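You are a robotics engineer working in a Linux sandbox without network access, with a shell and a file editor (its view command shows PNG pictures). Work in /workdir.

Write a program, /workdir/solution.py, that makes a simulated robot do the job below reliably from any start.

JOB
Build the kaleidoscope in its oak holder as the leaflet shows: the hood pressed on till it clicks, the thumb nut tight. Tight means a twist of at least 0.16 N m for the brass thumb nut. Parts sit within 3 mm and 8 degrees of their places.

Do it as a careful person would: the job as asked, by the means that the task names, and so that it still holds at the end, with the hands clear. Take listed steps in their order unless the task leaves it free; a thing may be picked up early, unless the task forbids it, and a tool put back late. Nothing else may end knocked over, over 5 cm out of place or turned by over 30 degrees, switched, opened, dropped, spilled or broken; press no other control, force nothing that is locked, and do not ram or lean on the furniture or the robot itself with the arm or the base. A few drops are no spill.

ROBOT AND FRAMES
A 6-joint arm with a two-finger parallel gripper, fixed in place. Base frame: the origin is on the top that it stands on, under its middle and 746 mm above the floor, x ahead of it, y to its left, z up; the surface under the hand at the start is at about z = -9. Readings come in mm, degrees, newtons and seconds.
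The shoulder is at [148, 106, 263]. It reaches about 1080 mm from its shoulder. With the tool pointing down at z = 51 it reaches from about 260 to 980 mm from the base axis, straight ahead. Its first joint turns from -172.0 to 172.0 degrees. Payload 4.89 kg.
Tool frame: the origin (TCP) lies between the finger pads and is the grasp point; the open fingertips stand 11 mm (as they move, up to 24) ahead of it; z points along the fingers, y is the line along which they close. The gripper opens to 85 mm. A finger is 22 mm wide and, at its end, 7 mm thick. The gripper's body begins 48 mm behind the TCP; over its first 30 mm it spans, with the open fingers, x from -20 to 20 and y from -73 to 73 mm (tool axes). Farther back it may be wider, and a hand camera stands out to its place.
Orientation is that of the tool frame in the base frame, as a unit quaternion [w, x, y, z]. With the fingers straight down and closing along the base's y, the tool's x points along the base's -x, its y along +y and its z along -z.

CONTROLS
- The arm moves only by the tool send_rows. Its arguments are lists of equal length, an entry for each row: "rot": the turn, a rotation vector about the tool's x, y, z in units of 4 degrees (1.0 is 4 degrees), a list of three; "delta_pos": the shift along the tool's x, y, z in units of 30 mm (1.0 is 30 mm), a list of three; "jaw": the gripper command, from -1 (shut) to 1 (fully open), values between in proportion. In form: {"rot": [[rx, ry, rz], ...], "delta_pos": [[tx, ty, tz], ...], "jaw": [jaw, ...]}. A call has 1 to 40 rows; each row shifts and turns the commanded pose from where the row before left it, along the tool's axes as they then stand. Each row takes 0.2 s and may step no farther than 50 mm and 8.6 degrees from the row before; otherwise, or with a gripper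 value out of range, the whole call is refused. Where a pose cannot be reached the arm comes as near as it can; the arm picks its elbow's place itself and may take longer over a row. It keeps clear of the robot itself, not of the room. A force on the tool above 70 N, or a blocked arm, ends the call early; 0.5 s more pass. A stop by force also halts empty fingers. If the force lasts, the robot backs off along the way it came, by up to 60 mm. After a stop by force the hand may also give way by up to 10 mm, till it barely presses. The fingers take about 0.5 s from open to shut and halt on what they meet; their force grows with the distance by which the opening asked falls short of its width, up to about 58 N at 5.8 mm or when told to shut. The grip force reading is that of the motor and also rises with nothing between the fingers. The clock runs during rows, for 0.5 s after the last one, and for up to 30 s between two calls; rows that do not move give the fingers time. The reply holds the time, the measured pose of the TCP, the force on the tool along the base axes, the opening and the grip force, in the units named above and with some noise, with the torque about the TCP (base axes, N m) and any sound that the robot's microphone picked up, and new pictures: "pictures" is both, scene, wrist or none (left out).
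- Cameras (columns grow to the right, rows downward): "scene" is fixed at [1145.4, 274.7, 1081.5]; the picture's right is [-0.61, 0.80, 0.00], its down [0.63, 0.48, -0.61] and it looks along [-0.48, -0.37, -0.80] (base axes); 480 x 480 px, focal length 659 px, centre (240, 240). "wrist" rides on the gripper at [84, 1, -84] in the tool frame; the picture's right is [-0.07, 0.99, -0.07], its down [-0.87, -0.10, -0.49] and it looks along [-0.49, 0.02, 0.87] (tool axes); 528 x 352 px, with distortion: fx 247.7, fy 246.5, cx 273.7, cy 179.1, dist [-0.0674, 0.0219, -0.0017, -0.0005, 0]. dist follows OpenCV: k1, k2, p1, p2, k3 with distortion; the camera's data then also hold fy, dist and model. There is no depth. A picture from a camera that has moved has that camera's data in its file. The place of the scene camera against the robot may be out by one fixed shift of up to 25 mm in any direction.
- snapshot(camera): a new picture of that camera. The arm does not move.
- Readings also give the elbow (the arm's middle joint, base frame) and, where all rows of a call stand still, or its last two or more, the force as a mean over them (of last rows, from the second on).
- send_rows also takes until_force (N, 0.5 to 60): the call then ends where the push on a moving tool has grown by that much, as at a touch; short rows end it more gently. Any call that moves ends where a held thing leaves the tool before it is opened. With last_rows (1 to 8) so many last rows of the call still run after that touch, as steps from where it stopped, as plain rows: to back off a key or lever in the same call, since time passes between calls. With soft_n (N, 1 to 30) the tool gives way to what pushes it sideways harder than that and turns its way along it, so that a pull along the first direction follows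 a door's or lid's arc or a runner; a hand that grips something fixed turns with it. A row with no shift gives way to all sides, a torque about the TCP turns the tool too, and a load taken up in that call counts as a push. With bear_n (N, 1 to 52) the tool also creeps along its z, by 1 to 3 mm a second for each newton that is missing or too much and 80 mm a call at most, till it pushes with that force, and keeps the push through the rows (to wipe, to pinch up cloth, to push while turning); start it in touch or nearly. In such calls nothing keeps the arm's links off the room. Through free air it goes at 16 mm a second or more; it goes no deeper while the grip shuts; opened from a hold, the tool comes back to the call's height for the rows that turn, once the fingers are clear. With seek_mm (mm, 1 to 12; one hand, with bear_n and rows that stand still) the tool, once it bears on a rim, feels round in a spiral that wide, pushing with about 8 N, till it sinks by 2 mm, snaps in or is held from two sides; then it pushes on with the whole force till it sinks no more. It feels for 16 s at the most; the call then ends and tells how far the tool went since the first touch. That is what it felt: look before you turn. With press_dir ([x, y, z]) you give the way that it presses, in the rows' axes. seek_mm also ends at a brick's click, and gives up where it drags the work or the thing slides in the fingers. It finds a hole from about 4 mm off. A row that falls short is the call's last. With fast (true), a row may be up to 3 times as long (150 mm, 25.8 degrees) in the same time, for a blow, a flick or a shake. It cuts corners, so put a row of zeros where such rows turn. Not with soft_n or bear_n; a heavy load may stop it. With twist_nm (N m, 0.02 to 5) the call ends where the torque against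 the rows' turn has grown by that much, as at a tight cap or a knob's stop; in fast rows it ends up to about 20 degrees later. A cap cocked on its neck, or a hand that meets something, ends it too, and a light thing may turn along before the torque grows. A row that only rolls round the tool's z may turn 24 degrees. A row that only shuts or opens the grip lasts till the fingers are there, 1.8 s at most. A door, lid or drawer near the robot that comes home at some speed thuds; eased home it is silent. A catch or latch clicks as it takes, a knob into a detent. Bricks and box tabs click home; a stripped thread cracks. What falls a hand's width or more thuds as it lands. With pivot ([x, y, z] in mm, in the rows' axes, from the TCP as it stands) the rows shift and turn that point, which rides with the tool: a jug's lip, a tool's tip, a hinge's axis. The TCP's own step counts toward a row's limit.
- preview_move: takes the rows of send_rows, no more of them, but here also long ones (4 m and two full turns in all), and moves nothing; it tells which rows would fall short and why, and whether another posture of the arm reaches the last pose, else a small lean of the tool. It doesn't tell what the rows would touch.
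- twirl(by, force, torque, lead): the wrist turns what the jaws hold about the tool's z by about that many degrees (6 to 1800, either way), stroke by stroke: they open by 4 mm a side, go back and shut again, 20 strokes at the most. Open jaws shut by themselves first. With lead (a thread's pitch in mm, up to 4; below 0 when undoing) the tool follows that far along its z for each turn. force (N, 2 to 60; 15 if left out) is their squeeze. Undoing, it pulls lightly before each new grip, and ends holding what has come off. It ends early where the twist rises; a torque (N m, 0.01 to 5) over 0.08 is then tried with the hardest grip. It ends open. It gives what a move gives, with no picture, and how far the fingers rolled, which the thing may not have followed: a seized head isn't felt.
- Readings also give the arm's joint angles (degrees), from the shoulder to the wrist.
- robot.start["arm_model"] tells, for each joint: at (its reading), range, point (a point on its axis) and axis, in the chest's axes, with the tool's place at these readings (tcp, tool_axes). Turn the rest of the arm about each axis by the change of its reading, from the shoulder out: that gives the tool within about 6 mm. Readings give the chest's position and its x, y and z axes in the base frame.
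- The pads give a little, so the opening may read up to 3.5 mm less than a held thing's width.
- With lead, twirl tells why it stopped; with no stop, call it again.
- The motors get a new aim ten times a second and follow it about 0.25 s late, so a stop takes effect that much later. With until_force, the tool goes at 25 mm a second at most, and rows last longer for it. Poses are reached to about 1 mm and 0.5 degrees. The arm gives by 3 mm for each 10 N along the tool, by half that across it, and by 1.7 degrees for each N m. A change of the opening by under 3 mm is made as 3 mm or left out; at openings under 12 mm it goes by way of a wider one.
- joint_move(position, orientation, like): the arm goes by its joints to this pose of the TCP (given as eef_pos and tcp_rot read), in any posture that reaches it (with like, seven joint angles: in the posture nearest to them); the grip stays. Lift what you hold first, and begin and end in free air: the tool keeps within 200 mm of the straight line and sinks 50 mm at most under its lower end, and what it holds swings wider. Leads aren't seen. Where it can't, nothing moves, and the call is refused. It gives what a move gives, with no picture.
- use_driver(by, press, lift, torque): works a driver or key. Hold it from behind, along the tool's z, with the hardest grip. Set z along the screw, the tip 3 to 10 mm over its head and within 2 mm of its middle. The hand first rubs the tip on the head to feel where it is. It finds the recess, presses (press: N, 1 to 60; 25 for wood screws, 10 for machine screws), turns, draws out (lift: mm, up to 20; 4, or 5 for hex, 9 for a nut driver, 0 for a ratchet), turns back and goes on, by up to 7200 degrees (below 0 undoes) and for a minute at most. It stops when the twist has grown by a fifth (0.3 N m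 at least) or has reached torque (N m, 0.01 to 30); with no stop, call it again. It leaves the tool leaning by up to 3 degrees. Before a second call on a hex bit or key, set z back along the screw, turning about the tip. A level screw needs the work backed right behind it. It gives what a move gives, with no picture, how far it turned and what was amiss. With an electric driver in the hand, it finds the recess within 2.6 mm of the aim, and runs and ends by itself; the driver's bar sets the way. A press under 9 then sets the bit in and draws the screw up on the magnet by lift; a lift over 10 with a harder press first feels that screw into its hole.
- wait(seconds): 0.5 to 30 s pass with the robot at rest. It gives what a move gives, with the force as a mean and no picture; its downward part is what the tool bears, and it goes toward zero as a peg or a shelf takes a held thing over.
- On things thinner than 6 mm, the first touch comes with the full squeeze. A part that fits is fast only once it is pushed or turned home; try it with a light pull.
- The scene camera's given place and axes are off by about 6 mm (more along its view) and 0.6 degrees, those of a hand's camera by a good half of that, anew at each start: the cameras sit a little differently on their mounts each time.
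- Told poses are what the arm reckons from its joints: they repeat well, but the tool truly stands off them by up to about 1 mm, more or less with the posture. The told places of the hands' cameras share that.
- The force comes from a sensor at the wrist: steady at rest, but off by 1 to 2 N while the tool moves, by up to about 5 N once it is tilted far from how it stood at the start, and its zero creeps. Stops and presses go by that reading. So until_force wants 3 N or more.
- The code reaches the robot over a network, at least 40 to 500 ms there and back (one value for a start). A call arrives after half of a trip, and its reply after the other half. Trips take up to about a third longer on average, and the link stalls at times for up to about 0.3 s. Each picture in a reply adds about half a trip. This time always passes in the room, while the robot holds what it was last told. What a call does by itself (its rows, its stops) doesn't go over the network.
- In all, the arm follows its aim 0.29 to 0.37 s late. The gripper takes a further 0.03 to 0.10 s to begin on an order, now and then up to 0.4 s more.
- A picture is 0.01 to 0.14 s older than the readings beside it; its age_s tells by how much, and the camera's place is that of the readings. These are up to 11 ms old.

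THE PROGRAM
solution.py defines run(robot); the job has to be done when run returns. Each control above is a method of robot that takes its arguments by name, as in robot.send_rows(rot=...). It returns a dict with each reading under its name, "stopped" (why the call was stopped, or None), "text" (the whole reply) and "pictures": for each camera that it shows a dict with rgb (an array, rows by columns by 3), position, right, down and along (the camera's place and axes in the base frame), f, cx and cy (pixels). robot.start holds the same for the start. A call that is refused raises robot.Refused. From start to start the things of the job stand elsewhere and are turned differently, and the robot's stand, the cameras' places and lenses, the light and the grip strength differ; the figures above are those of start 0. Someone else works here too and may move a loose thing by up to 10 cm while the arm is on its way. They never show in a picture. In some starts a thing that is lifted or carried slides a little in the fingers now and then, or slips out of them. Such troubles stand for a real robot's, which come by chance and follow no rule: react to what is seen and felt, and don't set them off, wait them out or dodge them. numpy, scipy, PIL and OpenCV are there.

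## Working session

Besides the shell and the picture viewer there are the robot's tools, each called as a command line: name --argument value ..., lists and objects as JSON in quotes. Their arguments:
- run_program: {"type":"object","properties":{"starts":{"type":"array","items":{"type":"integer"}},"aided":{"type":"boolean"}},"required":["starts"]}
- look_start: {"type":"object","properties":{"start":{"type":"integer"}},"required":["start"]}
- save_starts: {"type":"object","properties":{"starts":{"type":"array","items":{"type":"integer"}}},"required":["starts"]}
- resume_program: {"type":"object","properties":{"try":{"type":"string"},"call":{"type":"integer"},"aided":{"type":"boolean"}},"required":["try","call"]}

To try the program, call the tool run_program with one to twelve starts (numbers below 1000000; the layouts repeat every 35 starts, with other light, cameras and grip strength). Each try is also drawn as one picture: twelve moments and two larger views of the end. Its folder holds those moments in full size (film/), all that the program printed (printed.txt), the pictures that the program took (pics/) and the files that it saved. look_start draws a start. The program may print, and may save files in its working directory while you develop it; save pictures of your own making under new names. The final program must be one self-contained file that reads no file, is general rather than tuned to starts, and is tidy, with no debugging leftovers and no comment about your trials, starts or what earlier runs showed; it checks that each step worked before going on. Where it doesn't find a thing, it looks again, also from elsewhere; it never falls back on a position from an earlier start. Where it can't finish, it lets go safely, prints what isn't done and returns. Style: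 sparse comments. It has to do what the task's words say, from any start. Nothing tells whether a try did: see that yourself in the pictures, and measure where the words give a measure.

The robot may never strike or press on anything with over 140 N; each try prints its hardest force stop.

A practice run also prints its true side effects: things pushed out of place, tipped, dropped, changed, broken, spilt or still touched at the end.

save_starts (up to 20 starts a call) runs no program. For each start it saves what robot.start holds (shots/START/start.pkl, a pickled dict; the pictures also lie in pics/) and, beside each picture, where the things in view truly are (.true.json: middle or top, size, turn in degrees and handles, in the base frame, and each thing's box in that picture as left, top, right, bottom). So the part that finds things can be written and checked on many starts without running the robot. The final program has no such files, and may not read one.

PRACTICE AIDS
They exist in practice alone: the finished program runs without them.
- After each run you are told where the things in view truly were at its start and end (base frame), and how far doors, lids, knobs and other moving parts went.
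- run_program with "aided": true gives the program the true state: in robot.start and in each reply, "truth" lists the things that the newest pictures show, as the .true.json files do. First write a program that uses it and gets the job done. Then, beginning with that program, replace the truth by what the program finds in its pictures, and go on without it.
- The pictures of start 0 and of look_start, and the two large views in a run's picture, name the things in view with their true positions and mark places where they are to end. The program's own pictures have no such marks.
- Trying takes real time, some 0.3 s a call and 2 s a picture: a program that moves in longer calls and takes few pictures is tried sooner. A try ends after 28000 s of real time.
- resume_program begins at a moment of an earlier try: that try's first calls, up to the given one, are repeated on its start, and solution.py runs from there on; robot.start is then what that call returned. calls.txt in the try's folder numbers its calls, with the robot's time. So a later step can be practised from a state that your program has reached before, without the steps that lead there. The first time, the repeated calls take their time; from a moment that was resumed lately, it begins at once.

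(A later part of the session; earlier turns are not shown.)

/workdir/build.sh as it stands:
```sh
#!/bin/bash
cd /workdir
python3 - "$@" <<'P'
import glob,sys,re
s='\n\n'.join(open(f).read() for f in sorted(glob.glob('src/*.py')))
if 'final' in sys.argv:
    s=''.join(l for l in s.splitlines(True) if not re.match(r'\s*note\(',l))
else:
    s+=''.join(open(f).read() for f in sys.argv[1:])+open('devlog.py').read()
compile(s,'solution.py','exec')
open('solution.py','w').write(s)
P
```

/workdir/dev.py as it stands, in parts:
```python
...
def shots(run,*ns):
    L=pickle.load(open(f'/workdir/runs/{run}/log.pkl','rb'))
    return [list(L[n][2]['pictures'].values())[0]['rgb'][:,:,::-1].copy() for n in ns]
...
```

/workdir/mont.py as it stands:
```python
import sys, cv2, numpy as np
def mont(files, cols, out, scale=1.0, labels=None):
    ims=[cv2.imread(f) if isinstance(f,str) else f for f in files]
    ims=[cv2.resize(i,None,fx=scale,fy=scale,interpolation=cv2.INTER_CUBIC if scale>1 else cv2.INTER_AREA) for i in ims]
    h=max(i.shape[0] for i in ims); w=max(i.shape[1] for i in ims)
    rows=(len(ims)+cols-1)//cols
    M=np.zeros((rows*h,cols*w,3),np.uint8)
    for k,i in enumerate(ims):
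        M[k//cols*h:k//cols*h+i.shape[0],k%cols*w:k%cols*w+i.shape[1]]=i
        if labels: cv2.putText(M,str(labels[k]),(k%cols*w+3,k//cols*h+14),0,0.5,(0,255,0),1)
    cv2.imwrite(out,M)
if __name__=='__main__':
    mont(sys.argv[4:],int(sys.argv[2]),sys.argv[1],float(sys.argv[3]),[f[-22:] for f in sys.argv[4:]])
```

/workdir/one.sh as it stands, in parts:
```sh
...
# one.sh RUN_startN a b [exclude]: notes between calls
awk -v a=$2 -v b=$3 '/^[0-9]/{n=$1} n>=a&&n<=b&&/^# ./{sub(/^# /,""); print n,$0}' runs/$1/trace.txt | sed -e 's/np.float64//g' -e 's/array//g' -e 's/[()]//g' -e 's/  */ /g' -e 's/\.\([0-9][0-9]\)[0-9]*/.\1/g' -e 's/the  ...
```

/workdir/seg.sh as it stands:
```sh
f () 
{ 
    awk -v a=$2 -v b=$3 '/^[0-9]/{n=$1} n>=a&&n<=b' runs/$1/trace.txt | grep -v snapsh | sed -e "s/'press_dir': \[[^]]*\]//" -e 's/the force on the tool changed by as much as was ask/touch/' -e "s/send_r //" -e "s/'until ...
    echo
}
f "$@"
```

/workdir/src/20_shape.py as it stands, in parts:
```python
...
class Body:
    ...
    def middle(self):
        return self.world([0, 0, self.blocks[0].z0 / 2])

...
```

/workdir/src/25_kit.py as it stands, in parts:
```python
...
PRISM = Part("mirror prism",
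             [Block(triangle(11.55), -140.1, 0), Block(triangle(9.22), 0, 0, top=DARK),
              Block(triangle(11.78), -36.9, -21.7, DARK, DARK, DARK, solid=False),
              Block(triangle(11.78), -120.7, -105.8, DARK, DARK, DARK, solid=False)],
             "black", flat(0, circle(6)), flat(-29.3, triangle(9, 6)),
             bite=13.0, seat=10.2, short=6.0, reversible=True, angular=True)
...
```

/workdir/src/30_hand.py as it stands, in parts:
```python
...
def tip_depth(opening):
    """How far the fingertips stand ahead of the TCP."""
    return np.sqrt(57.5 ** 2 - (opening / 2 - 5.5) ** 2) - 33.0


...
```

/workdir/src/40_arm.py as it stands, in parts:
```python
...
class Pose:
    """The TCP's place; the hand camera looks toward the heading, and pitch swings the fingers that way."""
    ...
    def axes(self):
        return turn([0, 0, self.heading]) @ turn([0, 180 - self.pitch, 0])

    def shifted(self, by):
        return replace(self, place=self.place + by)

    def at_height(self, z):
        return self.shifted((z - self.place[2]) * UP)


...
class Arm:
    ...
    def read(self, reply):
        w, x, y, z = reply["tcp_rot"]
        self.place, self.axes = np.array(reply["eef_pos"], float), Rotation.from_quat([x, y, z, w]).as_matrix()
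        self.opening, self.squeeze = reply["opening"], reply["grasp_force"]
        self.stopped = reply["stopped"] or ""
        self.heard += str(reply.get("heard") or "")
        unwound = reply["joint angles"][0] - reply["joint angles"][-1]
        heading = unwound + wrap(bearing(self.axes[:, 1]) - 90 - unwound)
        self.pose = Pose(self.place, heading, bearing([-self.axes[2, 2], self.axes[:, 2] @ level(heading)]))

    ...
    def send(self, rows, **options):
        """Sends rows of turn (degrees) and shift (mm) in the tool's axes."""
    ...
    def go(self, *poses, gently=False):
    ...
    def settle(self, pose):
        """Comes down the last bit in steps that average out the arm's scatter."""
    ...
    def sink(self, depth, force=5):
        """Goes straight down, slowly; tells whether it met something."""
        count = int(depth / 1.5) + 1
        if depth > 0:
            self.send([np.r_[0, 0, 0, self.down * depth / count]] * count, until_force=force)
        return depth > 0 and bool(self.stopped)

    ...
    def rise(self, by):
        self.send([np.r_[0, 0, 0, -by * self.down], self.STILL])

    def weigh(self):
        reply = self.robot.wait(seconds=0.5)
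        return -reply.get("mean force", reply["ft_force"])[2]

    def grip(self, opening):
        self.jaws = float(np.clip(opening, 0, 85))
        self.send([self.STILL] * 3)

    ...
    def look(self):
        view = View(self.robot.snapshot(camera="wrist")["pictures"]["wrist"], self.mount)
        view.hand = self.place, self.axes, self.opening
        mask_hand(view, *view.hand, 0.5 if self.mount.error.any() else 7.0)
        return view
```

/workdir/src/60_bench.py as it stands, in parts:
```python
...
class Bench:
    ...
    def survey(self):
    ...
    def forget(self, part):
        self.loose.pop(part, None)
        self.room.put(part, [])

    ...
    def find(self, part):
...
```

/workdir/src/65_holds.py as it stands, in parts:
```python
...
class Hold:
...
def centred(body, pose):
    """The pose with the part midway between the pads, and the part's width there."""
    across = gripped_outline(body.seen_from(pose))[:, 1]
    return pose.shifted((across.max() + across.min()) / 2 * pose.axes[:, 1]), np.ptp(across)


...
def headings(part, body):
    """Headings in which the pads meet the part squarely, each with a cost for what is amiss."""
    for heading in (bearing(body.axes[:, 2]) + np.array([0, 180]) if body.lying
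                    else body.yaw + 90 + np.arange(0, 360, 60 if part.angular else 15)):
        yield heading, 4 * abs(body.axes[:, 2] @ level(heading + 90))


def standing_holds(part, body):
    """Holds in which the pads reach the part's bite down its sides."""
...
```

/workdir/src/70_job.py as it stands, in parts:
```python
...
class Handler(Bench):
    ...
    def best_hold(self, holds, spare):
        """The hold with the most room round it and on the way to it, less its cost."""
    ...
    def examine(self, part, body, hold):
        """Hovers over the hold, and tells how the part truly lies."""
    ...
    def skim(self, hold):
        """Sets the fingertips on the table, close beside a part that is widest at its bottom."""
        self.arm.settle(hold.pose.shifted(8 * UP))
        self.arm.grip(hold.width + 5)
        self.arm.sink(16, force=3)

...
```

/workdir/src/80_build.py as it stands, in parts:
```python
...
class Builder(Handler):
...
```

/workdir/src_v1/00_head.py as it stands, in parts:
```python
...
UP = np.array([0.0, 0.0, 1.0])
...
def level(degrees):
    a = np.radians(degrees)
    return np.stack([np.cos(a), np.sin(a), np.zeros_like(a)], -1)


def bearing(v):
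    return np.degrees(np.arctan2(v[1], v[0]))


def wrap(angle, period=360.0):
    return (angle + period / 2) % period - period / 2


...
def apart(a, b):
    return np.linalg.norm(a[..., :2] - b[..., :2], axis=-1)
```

```bash
cd /workdir && R=$(grep -l "TEST" runs/*/trace.txt); echo $R; for r in $R; do grep -A14 "TEST" $r | grep -v snapsh | cut -c1-150 | awk '{$2="";print}' | sed 's/T \[[^]]*\]//' | head -64; done; cat src/20*
```

```text
runs/014_start11/trace.txt runs/015_start11/trace.txt
#  touch 4.3 35.495068013057995 -8.55672309870875
108  4 {'until_force': 7} 1350.6 [350.5, -354.5, 28.1] F [-0.3, 0.1, 0.9]  o 55.2 0.2
109  2 {'until_force': 5} 1352.0 [350.4, -354.5, 26.8] F [-0.3, -0.2, 0.3]  o 55.2 0.0
110  2 {'until_force': 5} 1353.3 [351.2, -353.9, 24.8] F [-0.2, -0.1, 0.3]  o 55.2 0.0
111  2 {'until_force': 5} 1354.6 [350.1, -354.6, 23.8] F [-0.2, -0.2, 0.4]  o 55.2 0.1
112  3 1356.4 [350.1, -354.6, 23.7] F [-0.5, -0.4, 0.1]  o 40.5 0.0
113  11 {'until_force': 3} 1358.4 [350.5, -354.8, 17.9] F [-0.3, -0.4, 0.5]  o 40.5 0.0 stopped in row 6: the force on the t
114  3 1360.1 [350.5, -354.9, 18.1] F [-0.1, -0.6, 1.2]  o 31.5 0.2
116  2 1361.8 [350.5, -354.8, 20.0] F [-0.2, -0.2, 0.1]  o 31.2 0.0
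117  2 1363.2 [350.6, -354.7, 22.5] F [0.0, -0.2, -0.1]  o 31.2 0.0
118  2 1364.5 [350.6, -354.6, 32.5] F [-0.1, -0.2, 0.0]  o 31.2 0.0
120  14 {'until_force': 3} 1368.3 [350.7, -355.0, 17.8] F [-0.3, -0.5, 0.7]  o 31.5 1.0 stopped in row 13: the force on the
121  3 1370.0 [350.7, -355.0, 17.9] F [-0.3, -0.1, 0.6]  o 56.5 0.1
-- 
#  touch 8 35.49506801305801 -8.55672309870875
143  4 {'until_force': 7} 1426.6 [351.1, -354.3, 27.4] F [-0.2, -0.1, 0.3]  o 55.2 0.2
144  2 {'until_force': 5} 1427.9 [351.2, -354.4, 27.5] F [-0.3, -0.3, 0.4]  o 55.2 0.1
145  2 {'until_force': 5} 1429.2 [350.6, -353.4, 25.2] F [-0.1, -0.5, 0.2]  o 55.2 0.0
146  2 {'until_force': 5} 1430.5 [350.4, -354.3, 23.5] F [0.0, -0.4, 0.3]  o 55.2 0.0
147  3 1432.3 [350.4, -354.3, 23.4] F [-0.2, -0.4, 0.1]  o 40.5 0.1
148  11 {'until_force': 3} 1434.3 [350.5, -354.5, 17.8] F [-0.1, -0.5, 0.6]  o 40.5 0.0 stopped in row 6: the force on the
149  3 1436.1 [350.7, -354.7, 19.5] F [0.0, 0.3, 4.8]  o 30.0 11.8
151  2 1437.8 [350.6, -354.7, 19.6] F [0.1, -0.5, 0.5]  o 29.5 12.4
152  2 1439.0 [350.6, -354.5, 22.8] F [-0.2, 0.1, 0.4]  o 26.5 3.4 stopped in row 2: the held thing left the tool; the comm
153  2 1440.3 [350.4, -354.6, 32.4] F [0.0, -0.4, -0.2]  o 28.8 0.0
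155  14 {'until_force': 3} 1443.9 [350.8, -354.8, 22.1] F [-0.6, 2.3, 9.6]  o 27.2 17.0 stopped in row 12: the force on the
156  3 1446.2 [350.9, -355.2, 22.7] F [-0.4, -0.2, 0.2]  o 56.0 0.1
-- 
#  bear 4.3 35.495068013058 -8.55672309870875
178  4 {'until_force': 7} 1502.5 [351.1, -354.5, 28.3] F [0.0, -0.4, 0.4]  o 56.0 0.1
179  2 {'until_force': 5} 1503.8 [351.4, -354.3, 27.2] F [-0.1, -0.4, 0.7]  o 56.0 0.0
180  2 {'until_force': 5} 1505.1 [351.0, -354.5, 25.3] F [-0.1, -0.2, 0.4]  o 56.0 0.1
181  2 {'until_force': 5} 1506.5 [351.1, -354.5, 23.4] F [-0.3, -0.3, 0.1]  o 56.0 0.2
182  3 1508.2 [351.1, -354.5, 23.3] F [-0.3, -0.3, 0.4]  o 40.8 0.0
183  11 {'until_force': 3} 1510.2 [351.4, -354.6, 17.5] F [-0.2, -0.3, 0.5]  o 40.8 0.1 stopped in row 6: the force on the
184  10 {'bear_n': 6, 'press_dir': [1.2246467991473532e-16, 0.0, 1.0]} 1513.1 [352.2, -354.7, 17.4] F [-0.2, 1.2, 6.2]  o 4
185  3 1514.8 [352.4, -355.7, 18.7] F [0.1, -0.4, 8.0]  o 31.2 1.1
187  2 1516.5 [352.2, -355.6, 18.7] F [0.8, -1.6, 2.5]  o 31.2 0.8
188  2 1517.9 [351.5, -354.6, 20.4] F [-0.1, -0.4, -0.4]  o 30.8 0.1
189  2 1519.2 [351.7, -354.5, 29.9] F [0.2, -0.2, -0.3]  o 30.8 0.1
191  14 {'until_force': 3} 1522.6 [351.8, -354.5, 18.8] F [-0.4, -0.6, 0.2]  o 30.8 0.1 stopped in row 11: the force on th
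-- 
#  bear 8 35.495068013058 -8.55672309870875
214  4 {'until_force': 7} 1580.8 [351.7, -355.0, 28.5] F [-0.2, -0.1, 0.1]  o 56.0 0.1
215  2 {'until_force': 5} 1582.1 [351.9, -355.3, 26.3] F [-0.3, -0.1, 0.3]  o 56.0 0.1
216  2 {'until_force': 5} 1583.4 [352.1, -355.5, 25.4] F [-0.2, 0.0, 0.3]  o 56.0 0.1
217  2 {'until_force': 5} 1584.8 [352.1, -355.5, 23.4] F [-0.2, 0.1, 0.2]  o 56.0 0.0
218  3 1586.5 [352.1, -355.5, 23.3] F [-0.4, -0.3, 0.3]  o 40.8 0.0
219  11 {'until_force': 3} 1588.6 [352.2, -355.4, 17.7] F [-0.3, -0.2, 0.3]  o 40.8 0.1 stopped in row 7: the force on the
220  10 {'bear_n': 6, 'press_dir': [1.2246467991473532e-16, 0.0, 1.0]} 1591.5 [352.8, -355.7, 17.4] F [-0.5, 0.6, 6.0]  o 41
221  3 1593.3 [353.0, -355.9, 19.0] F [0.8, -0.3, 9.3]  o 30.5 16.2
223  2 1595.7 [352.1, -354.9, 18.1] F [-0.6, 1.0, 4.2]  o 37.2 0.5
224  2 1597.3 [352.6, -355.4, 20.9] F [0.0, -0.2, 0.9]  o 28.5 4.6 stopped in row 1: the held thing left the tool; the c
225  2 1598.7 [352.7, -355.4, 30.7] F [0.1, -0.2, -0.4]  o 27.2 0.0
227  14 {'until_force': 3} 1601.6 [352.7, -355.6, 21.9] F [-0.1, -0.2, 0.4]  o 27.2 0.2 stopped in row 9: the force on the t
-- 
#  bear 30 35.495068013057995 -8.55672309870875
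250  4 {'until_force': 7} 1659.7 [352.9, -355.0, 27.6] F [0.1, -0.3, 0.0]  o 55.2 0.1
251  2 {'until_force': 5} 1661.1 [353.0, -354.9, 27.7] F [-0.3, 0.0, 0.2]  o 55.2 0.1
252  2 {'until_force': 5} 1662.4 [353.0, -355.1, 25.9] F [-0.4, -0.3, 0.2]  o 55.2 0.1
253  2 {'until_force': 5} 1663.7 [353.0, -355.1, 23.5] F [0.0, -0.2, 0.4]  o 55.2 0.0
254  3 1665.5 [353.0, -355.1, 23.5] F [-0.2, -0.3, 0.6]  o 40.5 0.0
255  11 {'until_force': 3} 1667.5 [353.3, -355.1, 17.8] F [-0.1, -0.5, 0.6]  o 40.5 0.1 stopped in row 7: the force on the t
256  10 {'bear_n': 6, 'press_dir': [1.2246467991473532e-16, 0.0, 1.0]} 1670.5 [353.6, -355.2, 17.5] F [-0.5, 0.5, 5.6]  o
#  touch 4.3 35.47893294507797 -8.552930510115935
108  4 {'until_force': 7} 1353.0 [352.4, -342.5, 27.5] F [-0.2, -0.6, 0.3]  o 56.0 0.2
109  2 {'until_force': 5} 1354.3 [353.9, -343.3, 26.4] F [-0.2, -0.4, 0.0]  o 56.0 0.1
110  2 {'until_force': 5} 1355.6 [353.2, -343.5, 24.4] F [-0.5, -0.1, 0.6]  o 56.0 0.1
111  2 {'until_force': 5} 1357.0 [353.1, -343.3, 23.5] F [-0.1, -0.4, 0.4]  o 56.0 0.0
112  3 1358.8 [353.1, -343.3, 23.5] F [-0.2, -0.3, 0.1]  o 40.0 0.1
113  11 {'until_force': 3} 1361.3 [353.4, -343.6, 13.9] F [-0.7, -0.2, 1.5]  o 40.0 0.0 stopped in row 9: the force on the
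114  3 1363.2 [353.3, -343.6, 16.3] F [-1.0, 1.6, 8.2]  o 33.2 19.1
116  2 1365.0 [353.3, -343.7, 16.3] F [-0.6, 0.4, 2.7]  o 33.2 18.8
117  2 1366.7 [352.6, -342.8, 19.1] F [0.1, -0.6, 0.4]  o 31.2 0.0 stopped in row 2: the held thing left the tool; the comm
118  2 1368.0 [352.5, -342.5, 29.4] F [-0.1, -0.2, -0.1]  o 31.2 0.1
120  14 {'until_force': 3} 1371.2 [352.7, -342.8, 18.2] F [-0.5, -0.5, 0.6]  o 31.2 0.0 stopped in row 10: the force on th
121  3 1373.0 [352.7, -342.8, 18.3] F [-0.4, -0.1, 0.3]  o 56.5 0.1
-- 
#  touch 8 35.478932945077965 -8.552930510115935
143  4 {'until_force': 7} 1425.1 [352.8, -343.7, 27.6] F [0.3, -0.4, 0.3]  o 55.2 0.0
144  2 {'until_force': 5} 1426.4 [352.7, -343.3, 26.6] F [-0.3, -0.4, 0.4]  o 55.2 0.0
145  2 {'until_force': 5} 1427.7 [352.7, -343.2, 24.4] F [-0.2, -0.2, 0.7]  o 55.2 0.0
146  2 {'until_force': 5} 1429.1 [352.7, -343.2, 23.4] F [-0.5, -0.5, 0.7]  o 55.2 0.0
147  3 1430.8 [352.7, -343.2, 23.4] F [-0.5, -0.6, 0.7]  o 40.5 0.1
148  11 {'until_force': 3} 1433.3 [352.8, -343.1, 14.1] F [-0.4, -0.3, 0.6]  o 40.5 0.0 stopped in row 9: the force on the t
149  3 1435.2 [352.8, -343.4, 15.6] F [-0.9, 1.0, 5.9]  o 33.5 43.4
151  2 1437.0 [352.8, -343.4, 15.8] F [-0.3, -0.2, 1.0]  o 33.5 41.6
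152  2 1438.9 [352.7, -343.4, 20.0] F [0.0, -0.1, 3.0]  o 29.2 19.8
153  2 1440.1 [352.5, -343.1, 28.9] F [-0.1, -0.1, -0.2]  o 32.0 3.0 stopped in row 2: the held thing left the tool; the
155  14 {'until_force': 3} 1442.9 [352.8, -342.8, 21.5] F [-0.1, -0.5, 0.3]  o 27.5 0.6 stopped in row 8: the force on the t
156  3 1444.7 [352.9, -342.8, 21.5] F [0.0, -0.1, 0.0]  o 56.8 0.1
-- 
#  bear 4.3 35.478932945077965 -8.552930510115935
178  4 {'until_force': 7} 1497.1 [351.6, -343.2, 27.3] F [-0.4, -0.3, 0.3]  o 55.2 0.0
179  2 {'until_force': 5} 1498.5 [352.9, -343.7, 26.2] F [-0.5, 0.2, 0.2]  o 55.2 0.1
180  2 {'until_force': 5} 1499.8 [352.6, -342.8, 24.5] F [-0.4, -0.2, 0.1]  o 55.2 0.0
181  2 {'until_force': 5} 1501.1 [352.5, -342.6, 23.3] F [0.0, -0.4, 0.2]  o 55.2 0.0
182  3 1502.8 [352.5, -342.5, 23.2] F [0.0, -0.3, -0.2]  o 40.5 0.0
183  11 {'until_force': 3} 1505.3 [352.7, -342.7, 13.9] F [-0.1, -0.3, 0.7]  o 40.5 0.1 stopped in row 8: the force on the t
184  10 {'bear_n': 6, 'press_dir': [1.2246467991473532e-16, 0.0, 1.0]} 1508.2 [352.9, -342.7, 13.8] F [-0.6, 0.7, 6.3]  o 40.
185  3 1510.0 [353.0, -343.1, 15.1] F [-0.2, 0.7, 9.1]  o 34.5 21.7
187  2 1511.7 [353.0, -343.1, 15.1] F [-0.6, -0.2, 3.3]  o 34.5 21.6
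188  2 1513.8 [353.3, -342.7, 17.7] F [-0.3, -0.7, 0.9]  o 31.5 0.2 stopped in row 2: the held thing left the tool; the com
189  2 1515.1 [353.0, -342.7, 27.8] F [-0.2, 0.0, 0.0]  o 31.5 0.0
191  14 {'until_force': 3} 1518.3 [352.8, -343.0, 17.6] F [-0.2, -0.4, 0.5]  o 31.5 1.1 stopped in row 10: the force on the
-- 
#  bear 8 35.47893294507797 -8.552930510115935
214  4 {'until_force': 7} 1572.5 [352.6, -342.8, 27.3] F [0.2, -0.7, 0.3]  o 55.2 0.1
215  2 {'until_force': 5} 1573.8 [353.5, -342.3, 25.9] F [-0.2, -0.1, 0.2]  o 55.2 0.1
216  2 {'until_force': 5} 1575.2 [352.7, -342.7, 25.2] F [-0.3, -0.3, 0.3]  o 55.2 0.1
217  2 {'until_force': 5} 1576.5 [352.5, -342.6, 23.0] F [0.0, -0.4, 0.3]  o 55.2 0.0
218  3 1578.2 [353.1, -343.7, 23.0] F [-0.2, -0.3, 0.0]  o 40.5 0.1
219  11 {'until_force': 3} 1580.8 [353.3, -343.3, 14.0] F [-0.3, 0.3, 0.9]  o 40.5 0.3 stopped in row 9: the force on the to
220  10 {'bear_n': 6, 'press_dir': [1.2246467991473532e-16, 0.0, 1.0]} 1583.7 [353.3, -343.3, 14.0] F [-0.9, 1.3, 6.5]  o 40.
221  3 1585.6 [353.3, -343.7, 16.3] F [-0.5, 1.4, 11.2]  o 32.8 43.7
223  2 1587.3 [353.1, -343.3, 17.7] F [-0.3, 0.6, 9.8]  o 31.5 32.2
224  2 1588.7 [353.1, -343.3, 17.7] F [-0.3, 0.0, 3.2]  o 31.5 32.4
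225  2 1589.7 [352.9, -343.1, 27.2] F [-0.2, -0.2, 0.0]  o 26.8 0.0 stopped in row 2: the held thing left the tool; the comm
227  14 {'until_force': 3} 1592.2 [353.0, -343.3, 22.2] F [-0.4, -0.1, 1.1]  o 26.8 0.3 stopped in row 6: the force on th
-- 
#  bear 30 35.47893294507797 -8.552930510115935
250  4 {'until_force': 7} 1645.7 [353.4, -342.1, 27.7] F [0.0, -0.5, 0.3]  o 55.2 0.0
251  2 {'until_force': 5} 1647.0 [353.6, -342.3, 26.6] F [-0.3, -0.3, 0.5]  o 55.2 0.1
252  2 {'until_force': 5} 1648.3 [352.7, -342.9, 24.9] F [-0.2, -0.2, 0.3]  o 55.2 0.1
253  2 {'until_force': 5} 1649.6 [352.9, -342.5, 23.7] F [-0.2, -0.1, 0.4]  o 55.2 0.0
254  3 1651.3 [352.8, -342.5, 23.7] F [-0.5, -0.3, 0.3]  o 40.5 0.0
255  11 {'until_force': 3} 1654.0 [352.7, -342.6, 13.9] F [-0.8, -0.3, 0.8]  o 40.5 0.1 stopped in row 9: the force on the t
256  10 {'bear_n': 6, 'press_dir': [1.2246467991473532e-16, 0.0, 1.0]} 1656.9 [352.8, -342.6, 13.9] F [-1.2, 1.0, 6.3]  o 4
# ---------------------------------------------------------------- outline models and their fit

# Colour change expected when crossing an edge from the inside out; ANY takes every change.
ANY, DARK, LIGHT = (0, 0, 0), (0.58, 0.58, 0.58), (-0.58, -0.58, -0.58)
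BRASS, SHADED_BRASS, BLUE, PALE = (-0.6, -0.2, 0.8), (-0.42, -0.1, 0.9), (0.5, 0.3, -0.8), (0, -0.2, -1.0)


def circle(radius, x=0.0):
    return radius * level(np.arange(0, 360, 10.0))[:, :2] + [x, 0]


def triangle(apothem, cut=0.0):
    corners = 2 * apothem * level(np.array([60.0, 180.0, 300.0]))[:, :2]
    if not cut:
        return corners
    return np.array([c + cut * unit(corners[(i + k) % 3] - c) for i, c in enumerate(corners) for k in (-1, 1)])


def rectangle(x0, x1, half):
    return np.array([[x0, -half], [x1, -half], [x1, half], [x0, half]], float)


def flat(z, *outlines):
    corners = np.vstack(outlines)
    return np.column_stack([corners, np.full(len(corners), z)])


class Block:
    """An upright convex solid (or a flat mark) and the look of its top, side and bottom edges."""

    def __init__(self, outline, z0, z1, top=None, side=None, bottom=None, solid=True, creases=False, hollow=False):
        self.outline, self.z0, self.z1, self.side = outline, z0, z1, side
        self.solid, self.creases, self.hollow = solid and z1 > z0, creases, hollow
        steps = np.roll(outline, -1, 0) - outline
        self.normals = unit(steps[:, ::-1] * [1, -1])
        self.offsets = np.sum(self.normals * outline, 1)
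        rows = []
        for z, cue, way in ((z1, top, 1), (z0, bottom, -1)):
            for corner, step, normal in zip(outline, steps, self.normals) if cue else ():
                length = np.linalg.norm(step)
                if len(outline) > 8:
                    rows.append([*corner, z, *unit(corner - outline.mean(0))[::-1] * [-1, 1], 0, way, *cue])
                elif length > 5:
                    rows += [[*corner + step * t / length, z, *step / length, 0, way, *cue]
                             for t in np.linspace(2.5, length - 2.5, int(length / 2.5))]
        self.rims = np.array(rows, float).reshape(-1, 10)

    def edges(self, eye):
        """Rows of point, tangent, outward direction and cue, for an eye at this place."""
        point, tangent, way, cue = np.split(self.rims, [3, 6, 7], 1)
        out = np.cross(tangent, UP)
        facing = np.sum(out * (eye - point), 1, keepdims=True) > 0
        lidded = (way * (eye[2] - point[:, 2:]) > 0) & (self.solid or self.z0 == self.z1)
        crease = facing & lidded & self.solid
        shown = (facing | lidded) & (self.creases | ~crease)
        out = np.where(self.solid & ~crease, unit(out + way * UP), np.where(lidded, out, way * UP))
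        rows = [np.hstack([point, tangent, out, cue * ~crease])[shown[:, 0]]]
        lit = self.normals @ eye[:2] > self.offsets
        for i in np.flatnonzero(lit != np.roll(lit, 1)) if self.side else ():
            corner = self.outline[i]
            across = unit(np.cross([*corner - eye[:2], 0], UP))
            across *= np.sign(across[:2] @ (corner - self.outline.mean(0)))
            rows.append([[*corner, z, *UP, *across, *self.side]
                         for z in np.linspace(self.z0 + 1.5, self.z1 - 1.5, int((self.z1 - self.z0) / 2.5) + 1)])
        return np.vstack(rows)

    def hides(self, points, eye, slack=0.15):
        normals = np.vstack([np.column_stack([self.normals, np.zeros(len(self.normals))]), UP, -UP])
        room = np.r_[self.offsets, self.z1, -self.z0] - slack - points @ normals.T
        rate = (eye - points) @ normals.T + 1e-12
        enter = np.where(rate < 0, room / rate, 0).max(1)
        leave = np.where(rate > 0, room / rate, 1)
        through_bottom = self.hollow & (enter <= 0) & (leave.argmin(1) == len(normals) - 1)
        return (np.maximum(enter, 0) < np.minimum(leave.min(1), 1)) & ~through_bottom


@dataclass
class Body:
    """A model with its size, at a pose."""
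    blocks: list
    scale: np.ndarray
    place: np.ndarray
    axes: np.ndarray
    match: float = 0.0

    @property
    def yaw(self):
        return bearing(self.axes[:, 1]) - 90

    @property
    def corners(self):
        return self.world(np.vstack([flat(z, b.outline) for b in self.blocks if b.solid for z in (b.z0, b.z1)]))

    @property
    def foot(self):
        return self.corners[:, 2].min()

    @property
    def middle(self):
        return self.world([0, 0, self.blocks[0].z0 / 2])

    @property
    def lying(self):
        return abs(self.axes[2, 2]) < 0.7

    @property
    def flipped(self):
        return replace(self, place=self.world([0, 0, min(b.z0 for b in self.blocks)]), axes=self.axes * [1, -1, -1])

    def shifted(self, by):
        return replace(self, place=self.place + by)

    def doubted(self, by):
        return replace(self, match=self.match - by)

    def world(self, local):
        return (np.asarray(local, float) * self.scale) @ self.axes.T + self.place

    def local(self, world):
        return (world - self.place) @ self.axes / self.scale

    def seen_from(self, frame):
        return replace(self, place=(self.place - frame.place) @ frame.axes, axes=frame.axes.T @ self.axes)

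    def carried_by(self, frame):
        return replace(self, place=frame.place + frame.axes @ self.place, axes=frame.axes @ self.axes)

    def hides(self, points, eye):
        points, eye = self.local(points), self.local(eye)
        return np.any([b.hides(points, eye) for b in self.blocks if b.solid], 0)

    def changed(self, by):
        """Shifted (3), turned (3, degrees) and resized (width and height, percent)."""
        return replace(self, place=self.place + by[:3], axes=turn(by[3:6]) @ self.axes,
                       scale=self.scale * (1 + by[[6, 6, 7]] / 100))


def best(bodies):
    return max(bodies, key=lambda body: body.match, default=None)


def visible_edges(body, view, others=()):
    rows = np.vstack([b.edges(body.local(view.place)) for b in body.blocks])
    points = body.world(rows[:, :3])
    pixels = view.project(points)
    slant = np.sum(np.cross(rows[:, 3:6], rows[:, 6:9]) * unit(body.local(view.place) - rows[:, :3]), 1)
    keep = view.sees(pixels) & (np.abs(slant) > 0.28)
    for solid in (body, *others):
        keep &= ~solid.hides(points, view.place)
    rows, pixels = rows[keep], pixels[keep]
    along, out = (view.project(body.world(rows[:, :3] + 0.1 * rows[:, k:k + 3])) - pixels for k in (3, 6))
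    normals = unit(along[:, ::-1] * [1, -1] + 1e-12)
    normals *= np.sign(np.sum(normals * out, 1, keepdims=True))
    return rows[:, :3], pixels, normals, rows[:, 9:]


def edge_strength(view, pixels, normals, cues):
    step = sample(view.image, pixels + 0.75 * normals) - sample(view.image, pixels - 0.75 * normals)
    return np.where(cues.any(-1), np.sum(step * cues, -1), np.linalg.norm(step, axis=-1)) * view.sees(pixels)


def find_edges(view, pixels, normals, cues, reach):
    """Offset along each normal to the picture's edge, and that edge's strength."""
    offsets = np.arange(-reach, reach + 0.1, 0.25)
    strength = edge_strength(view, pixels[:, None] + offsets[:, None] * normals[:, None],
                             normals[:, None], cues[:, None])
    strength = ndimage.gaussian_filter1d(strength, 1.5, axis=1)
    before, here, after = strength[:, :-2], strength[:, 1:-1], strength[:, 2:]
    peaks = np.where((here > before) & (here >= after), np.maximum(here, 0), 0)
    best = np.arange(len(pixels)), np.argmax(np.sqrt(peaks) * np.exp(-0.7 * (offsets[1:-1] / reach) ** 2), 1)
    bend = np.minimum(before[best] - 2 * here[best] + after[best], -1e-6)
    return offsets[1:-1][best[1]] + 0.25 * np.clip((before[best] - after[best]) / (2 * bend), -1, 1), peaks[best]


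def fit(body, views, spread, reaches=(6, 4, 2.5, 2), others=()):
    """Moves the body, within the given spread per freedom, till its edges lie on the pictures'."""
    spread = np.asarray(spread, float)
    freedoms = np.diag(spread)[spread > 0] if spread.ndim == 1 else spread
    x = np.zeros(len(freedoms))
    for reach in reaches:
        sightings = []
        for view in views:
            local, pixels, normals, cues = visible_edges(body.changed(x @ freedoms), view, others)
            if len(local):
                offset, strength = find_edges(view, pixels, normals, cues, reach)
                sightings.append((view, local, pixels + offset[:, None] * normals, normals,
                                  np.clip((strength - 3) / 9, 0, 1)))
        if sum(len(s[1]) for s in sightings) < 12:
            return replace(body, match=0.0)
        trust = np.concatenate([s[4] for s in sightings])

        def misses(x):
            moved = body.changed(x @ freedoms)
            return np.concatenate([np.sum((view.project(moved.world(local)) - found) * normals, 1)
                                   for view, local, found, normals, _ in sightings])

        miss = misses(x)
        slope = np.column_stack([(misses(x + 1e-3 * e) - miss) / 1e-3 for e in np.eye(len(x))])
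        for width in np.geomspace(reach, 0.2 * reach, 8):
            weight = trust / (1 + (miss / width) ** 2)
            step = -np.linalg.solve(slope.T * weight @ slope + np.eye(len(x)), slope.T @ (weight * miss) + x)
            x, miss = x + step, miss + slope @ step
    return replace(body.changed(x @ freedoms), match=float(np.mean(trust * np.exp(-(miss / 1.2) ** 2))))
```

```bash
cd /workdir && cat > t13.py <<'P'
exec(open('dev.py').read())
ims=shots('028_start106',66-1,72,74)
ims=[cv2.resize(i[90:352,150:400],None,fx=1.7,fy=1.7,interpolation=cv2.INTER_CUBIC) for i in ims]
cv2.imwrite('tmp/a.png',np.hstack(ims))
P
./seg.sh 028_start106 60 75 60; python3 t13.py
```

```text
60 3  113.0 [812.3, -304.8, 340.3] F [-0.5, -0.1, 1.1] T [0.
61 12  116.1 [753.0, -259.8, 273.2] F [0.1, 0.3, -0.3] T [-0
62 8 {7} 120.5 [752.9, -260.9, 192.1] F [0.5, 0.3, 0.6] T [-
64 6 {7} 124.1 [796.3, -300.4, 202.5] F [-0.8, 0.4, 0.2] T [
66 6 {7} 127.6 [753.4, -259.6, 193.6] F [0.4, 0.1, 0.9] T [-
# close 2 [-0.45 -0.79  0.04] [0. 0. 1.] 0.22 0.95
# pose 1.24 (array([ 754., -262.,  161.]), -43, 0, None, np.
67 wait 0 {'seconds': 0.5} 129.6 [753.4, -259.7, 193.5] F [0
68 4 {7} 131.8 [752.6, -261.7, 165.0] F [-0.8, 0.2, 0.5] T [
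69 2 {5} 132.9 [752.5, -260.6, 164.2] F [-0.2, -0.3, 0.6] T 
70 2 {5} 134.0 [752.4, -260.7, 162.0] F [-0.3, 0.4, 0.7] T [
71 2 {5} 135.0 [752.4, -260.7, 161.1] F [0.2, 0.2, 0.2] T [-
# last [ 0.13 -0.33  0.  ] 0.93 [-0.04  0.08  0.33]
73 3  136.6 [752.4, -260.6, 161.3] F [-0.4, 0.1, 3.2] T [0.0
# in hand [-0.06 -0.54 -0.03] -0.08 0.92
75 4 {7} 139.0 [752.0, -260.4, 192.4] F [0.1, 0.5, -0.6] T [
```

View /workdir/tmp/a.png

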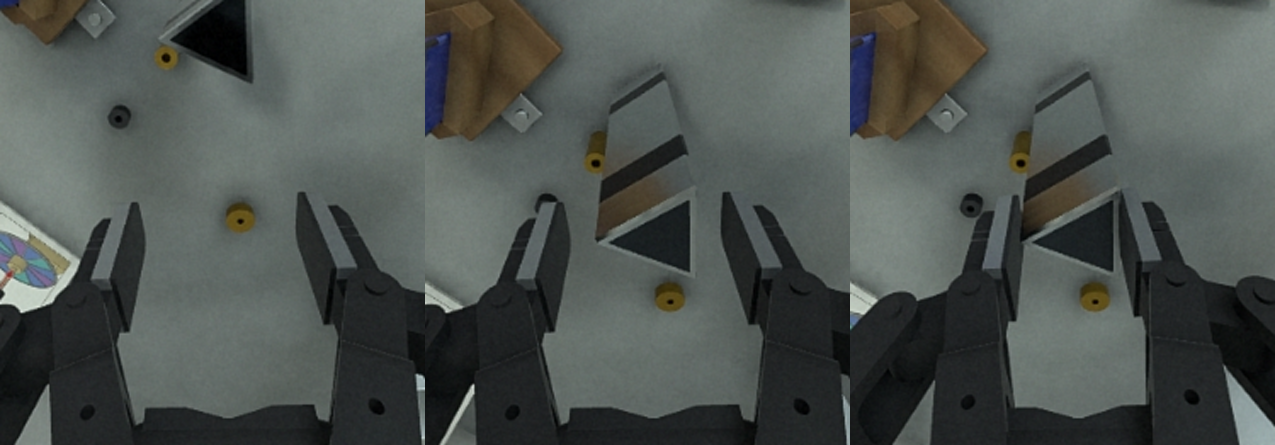

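```bash
cd /workdir && cat > exp8.py <<'P'

def run(robot):
    self=Builder(robot); self.survey(); arm=self.arm
    body=self.find(PRISM); self.forget(PRISM)
    def free(a):
        P=body.place*[1,1,0]+(self.room.table+10)*UP+np.arange(30,190,10)[:,None]*level(a)
        return self.room.tree.query(P)[0].min()-0.5*max(apart(P[7],self.linkage.shoulder)-820,0)
    fall=max(body.yaw+np.array([0.,120,240]),key=free)
    hold=self.best_hold([h for h in standing_holds(PRISM,body) if h.pose.pitch==0 and abs(wrap(h.pose.heading+90-fall,180))<5],45)
    body=self.examine(PRISM,body,hold); arm.settle(hold.pose); arm.grip(hold.width-4.3); out=[]
    for k in range(9):
        arm.send([np.r_[0,0,0,0,0,1.8],arm.STILL,arm.STILL,arm.STILL]); r=robot.log[-1][2]; out.append((round(r.get('mean force',r['ft_force'])[2]),round(r['grasp_force'])))
    print('slide',out[3:])
    arm.grip(85); arm.go(hold.pose.shifted(5*UP)); arm.go(arm.pose.shifted(60*level(fall)),gently=True); arm.go(arm.pose.at_height(300))
    res=[]
    for pitch,under in ((0,4.3),(0,9),(25,4.3),(25,9)):
        try:
            body=self.find(PRISM) if not res else body; self.forget(PRISM)
            holds=[]
            for heading,_ in headings(PRISM,body):
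                pose,width=centred(body,Pose(body.middle,heading,pitch))
                pose=pose.shifted(-tip_depth(width)*pose.axes[:,2]+(body.foot-body.middle[2]+11*np.sin(np.radians(pitch)))*UP)
                holds.append(Hold(pose,width,0))
            hold=self.best_hold(holds,10); body=self.examine(PRISM,body,hold); hold.pose=centred(body,replace(hold.pose,heading=hold.pose.heading+wrap(bearing(body.axes[:,2])-hold.pose.heading,180)))[0]
            self.skim(hold); arm.grip(hold.width-under); o=arm.opening
            arm.send([np.r_[0,0,0,-0.6*arm.down]]*30+[arm.STILL]*10); res.append((pitch,under,round(body.foot-self.room.table),round(hold.width-o,1),round(hold.width-arm.opening,1),bool(arm.holding))); arm.look()
            if arm.holding: arm.sink(25,3)
            arm.grip(56); arm.rise(40)
        except Trouble as t: res.append(str(t)[:20])
    print(str(res).replace('np.float64',''))
P
./build.sh exp8.py
```

```text
(no output)
```

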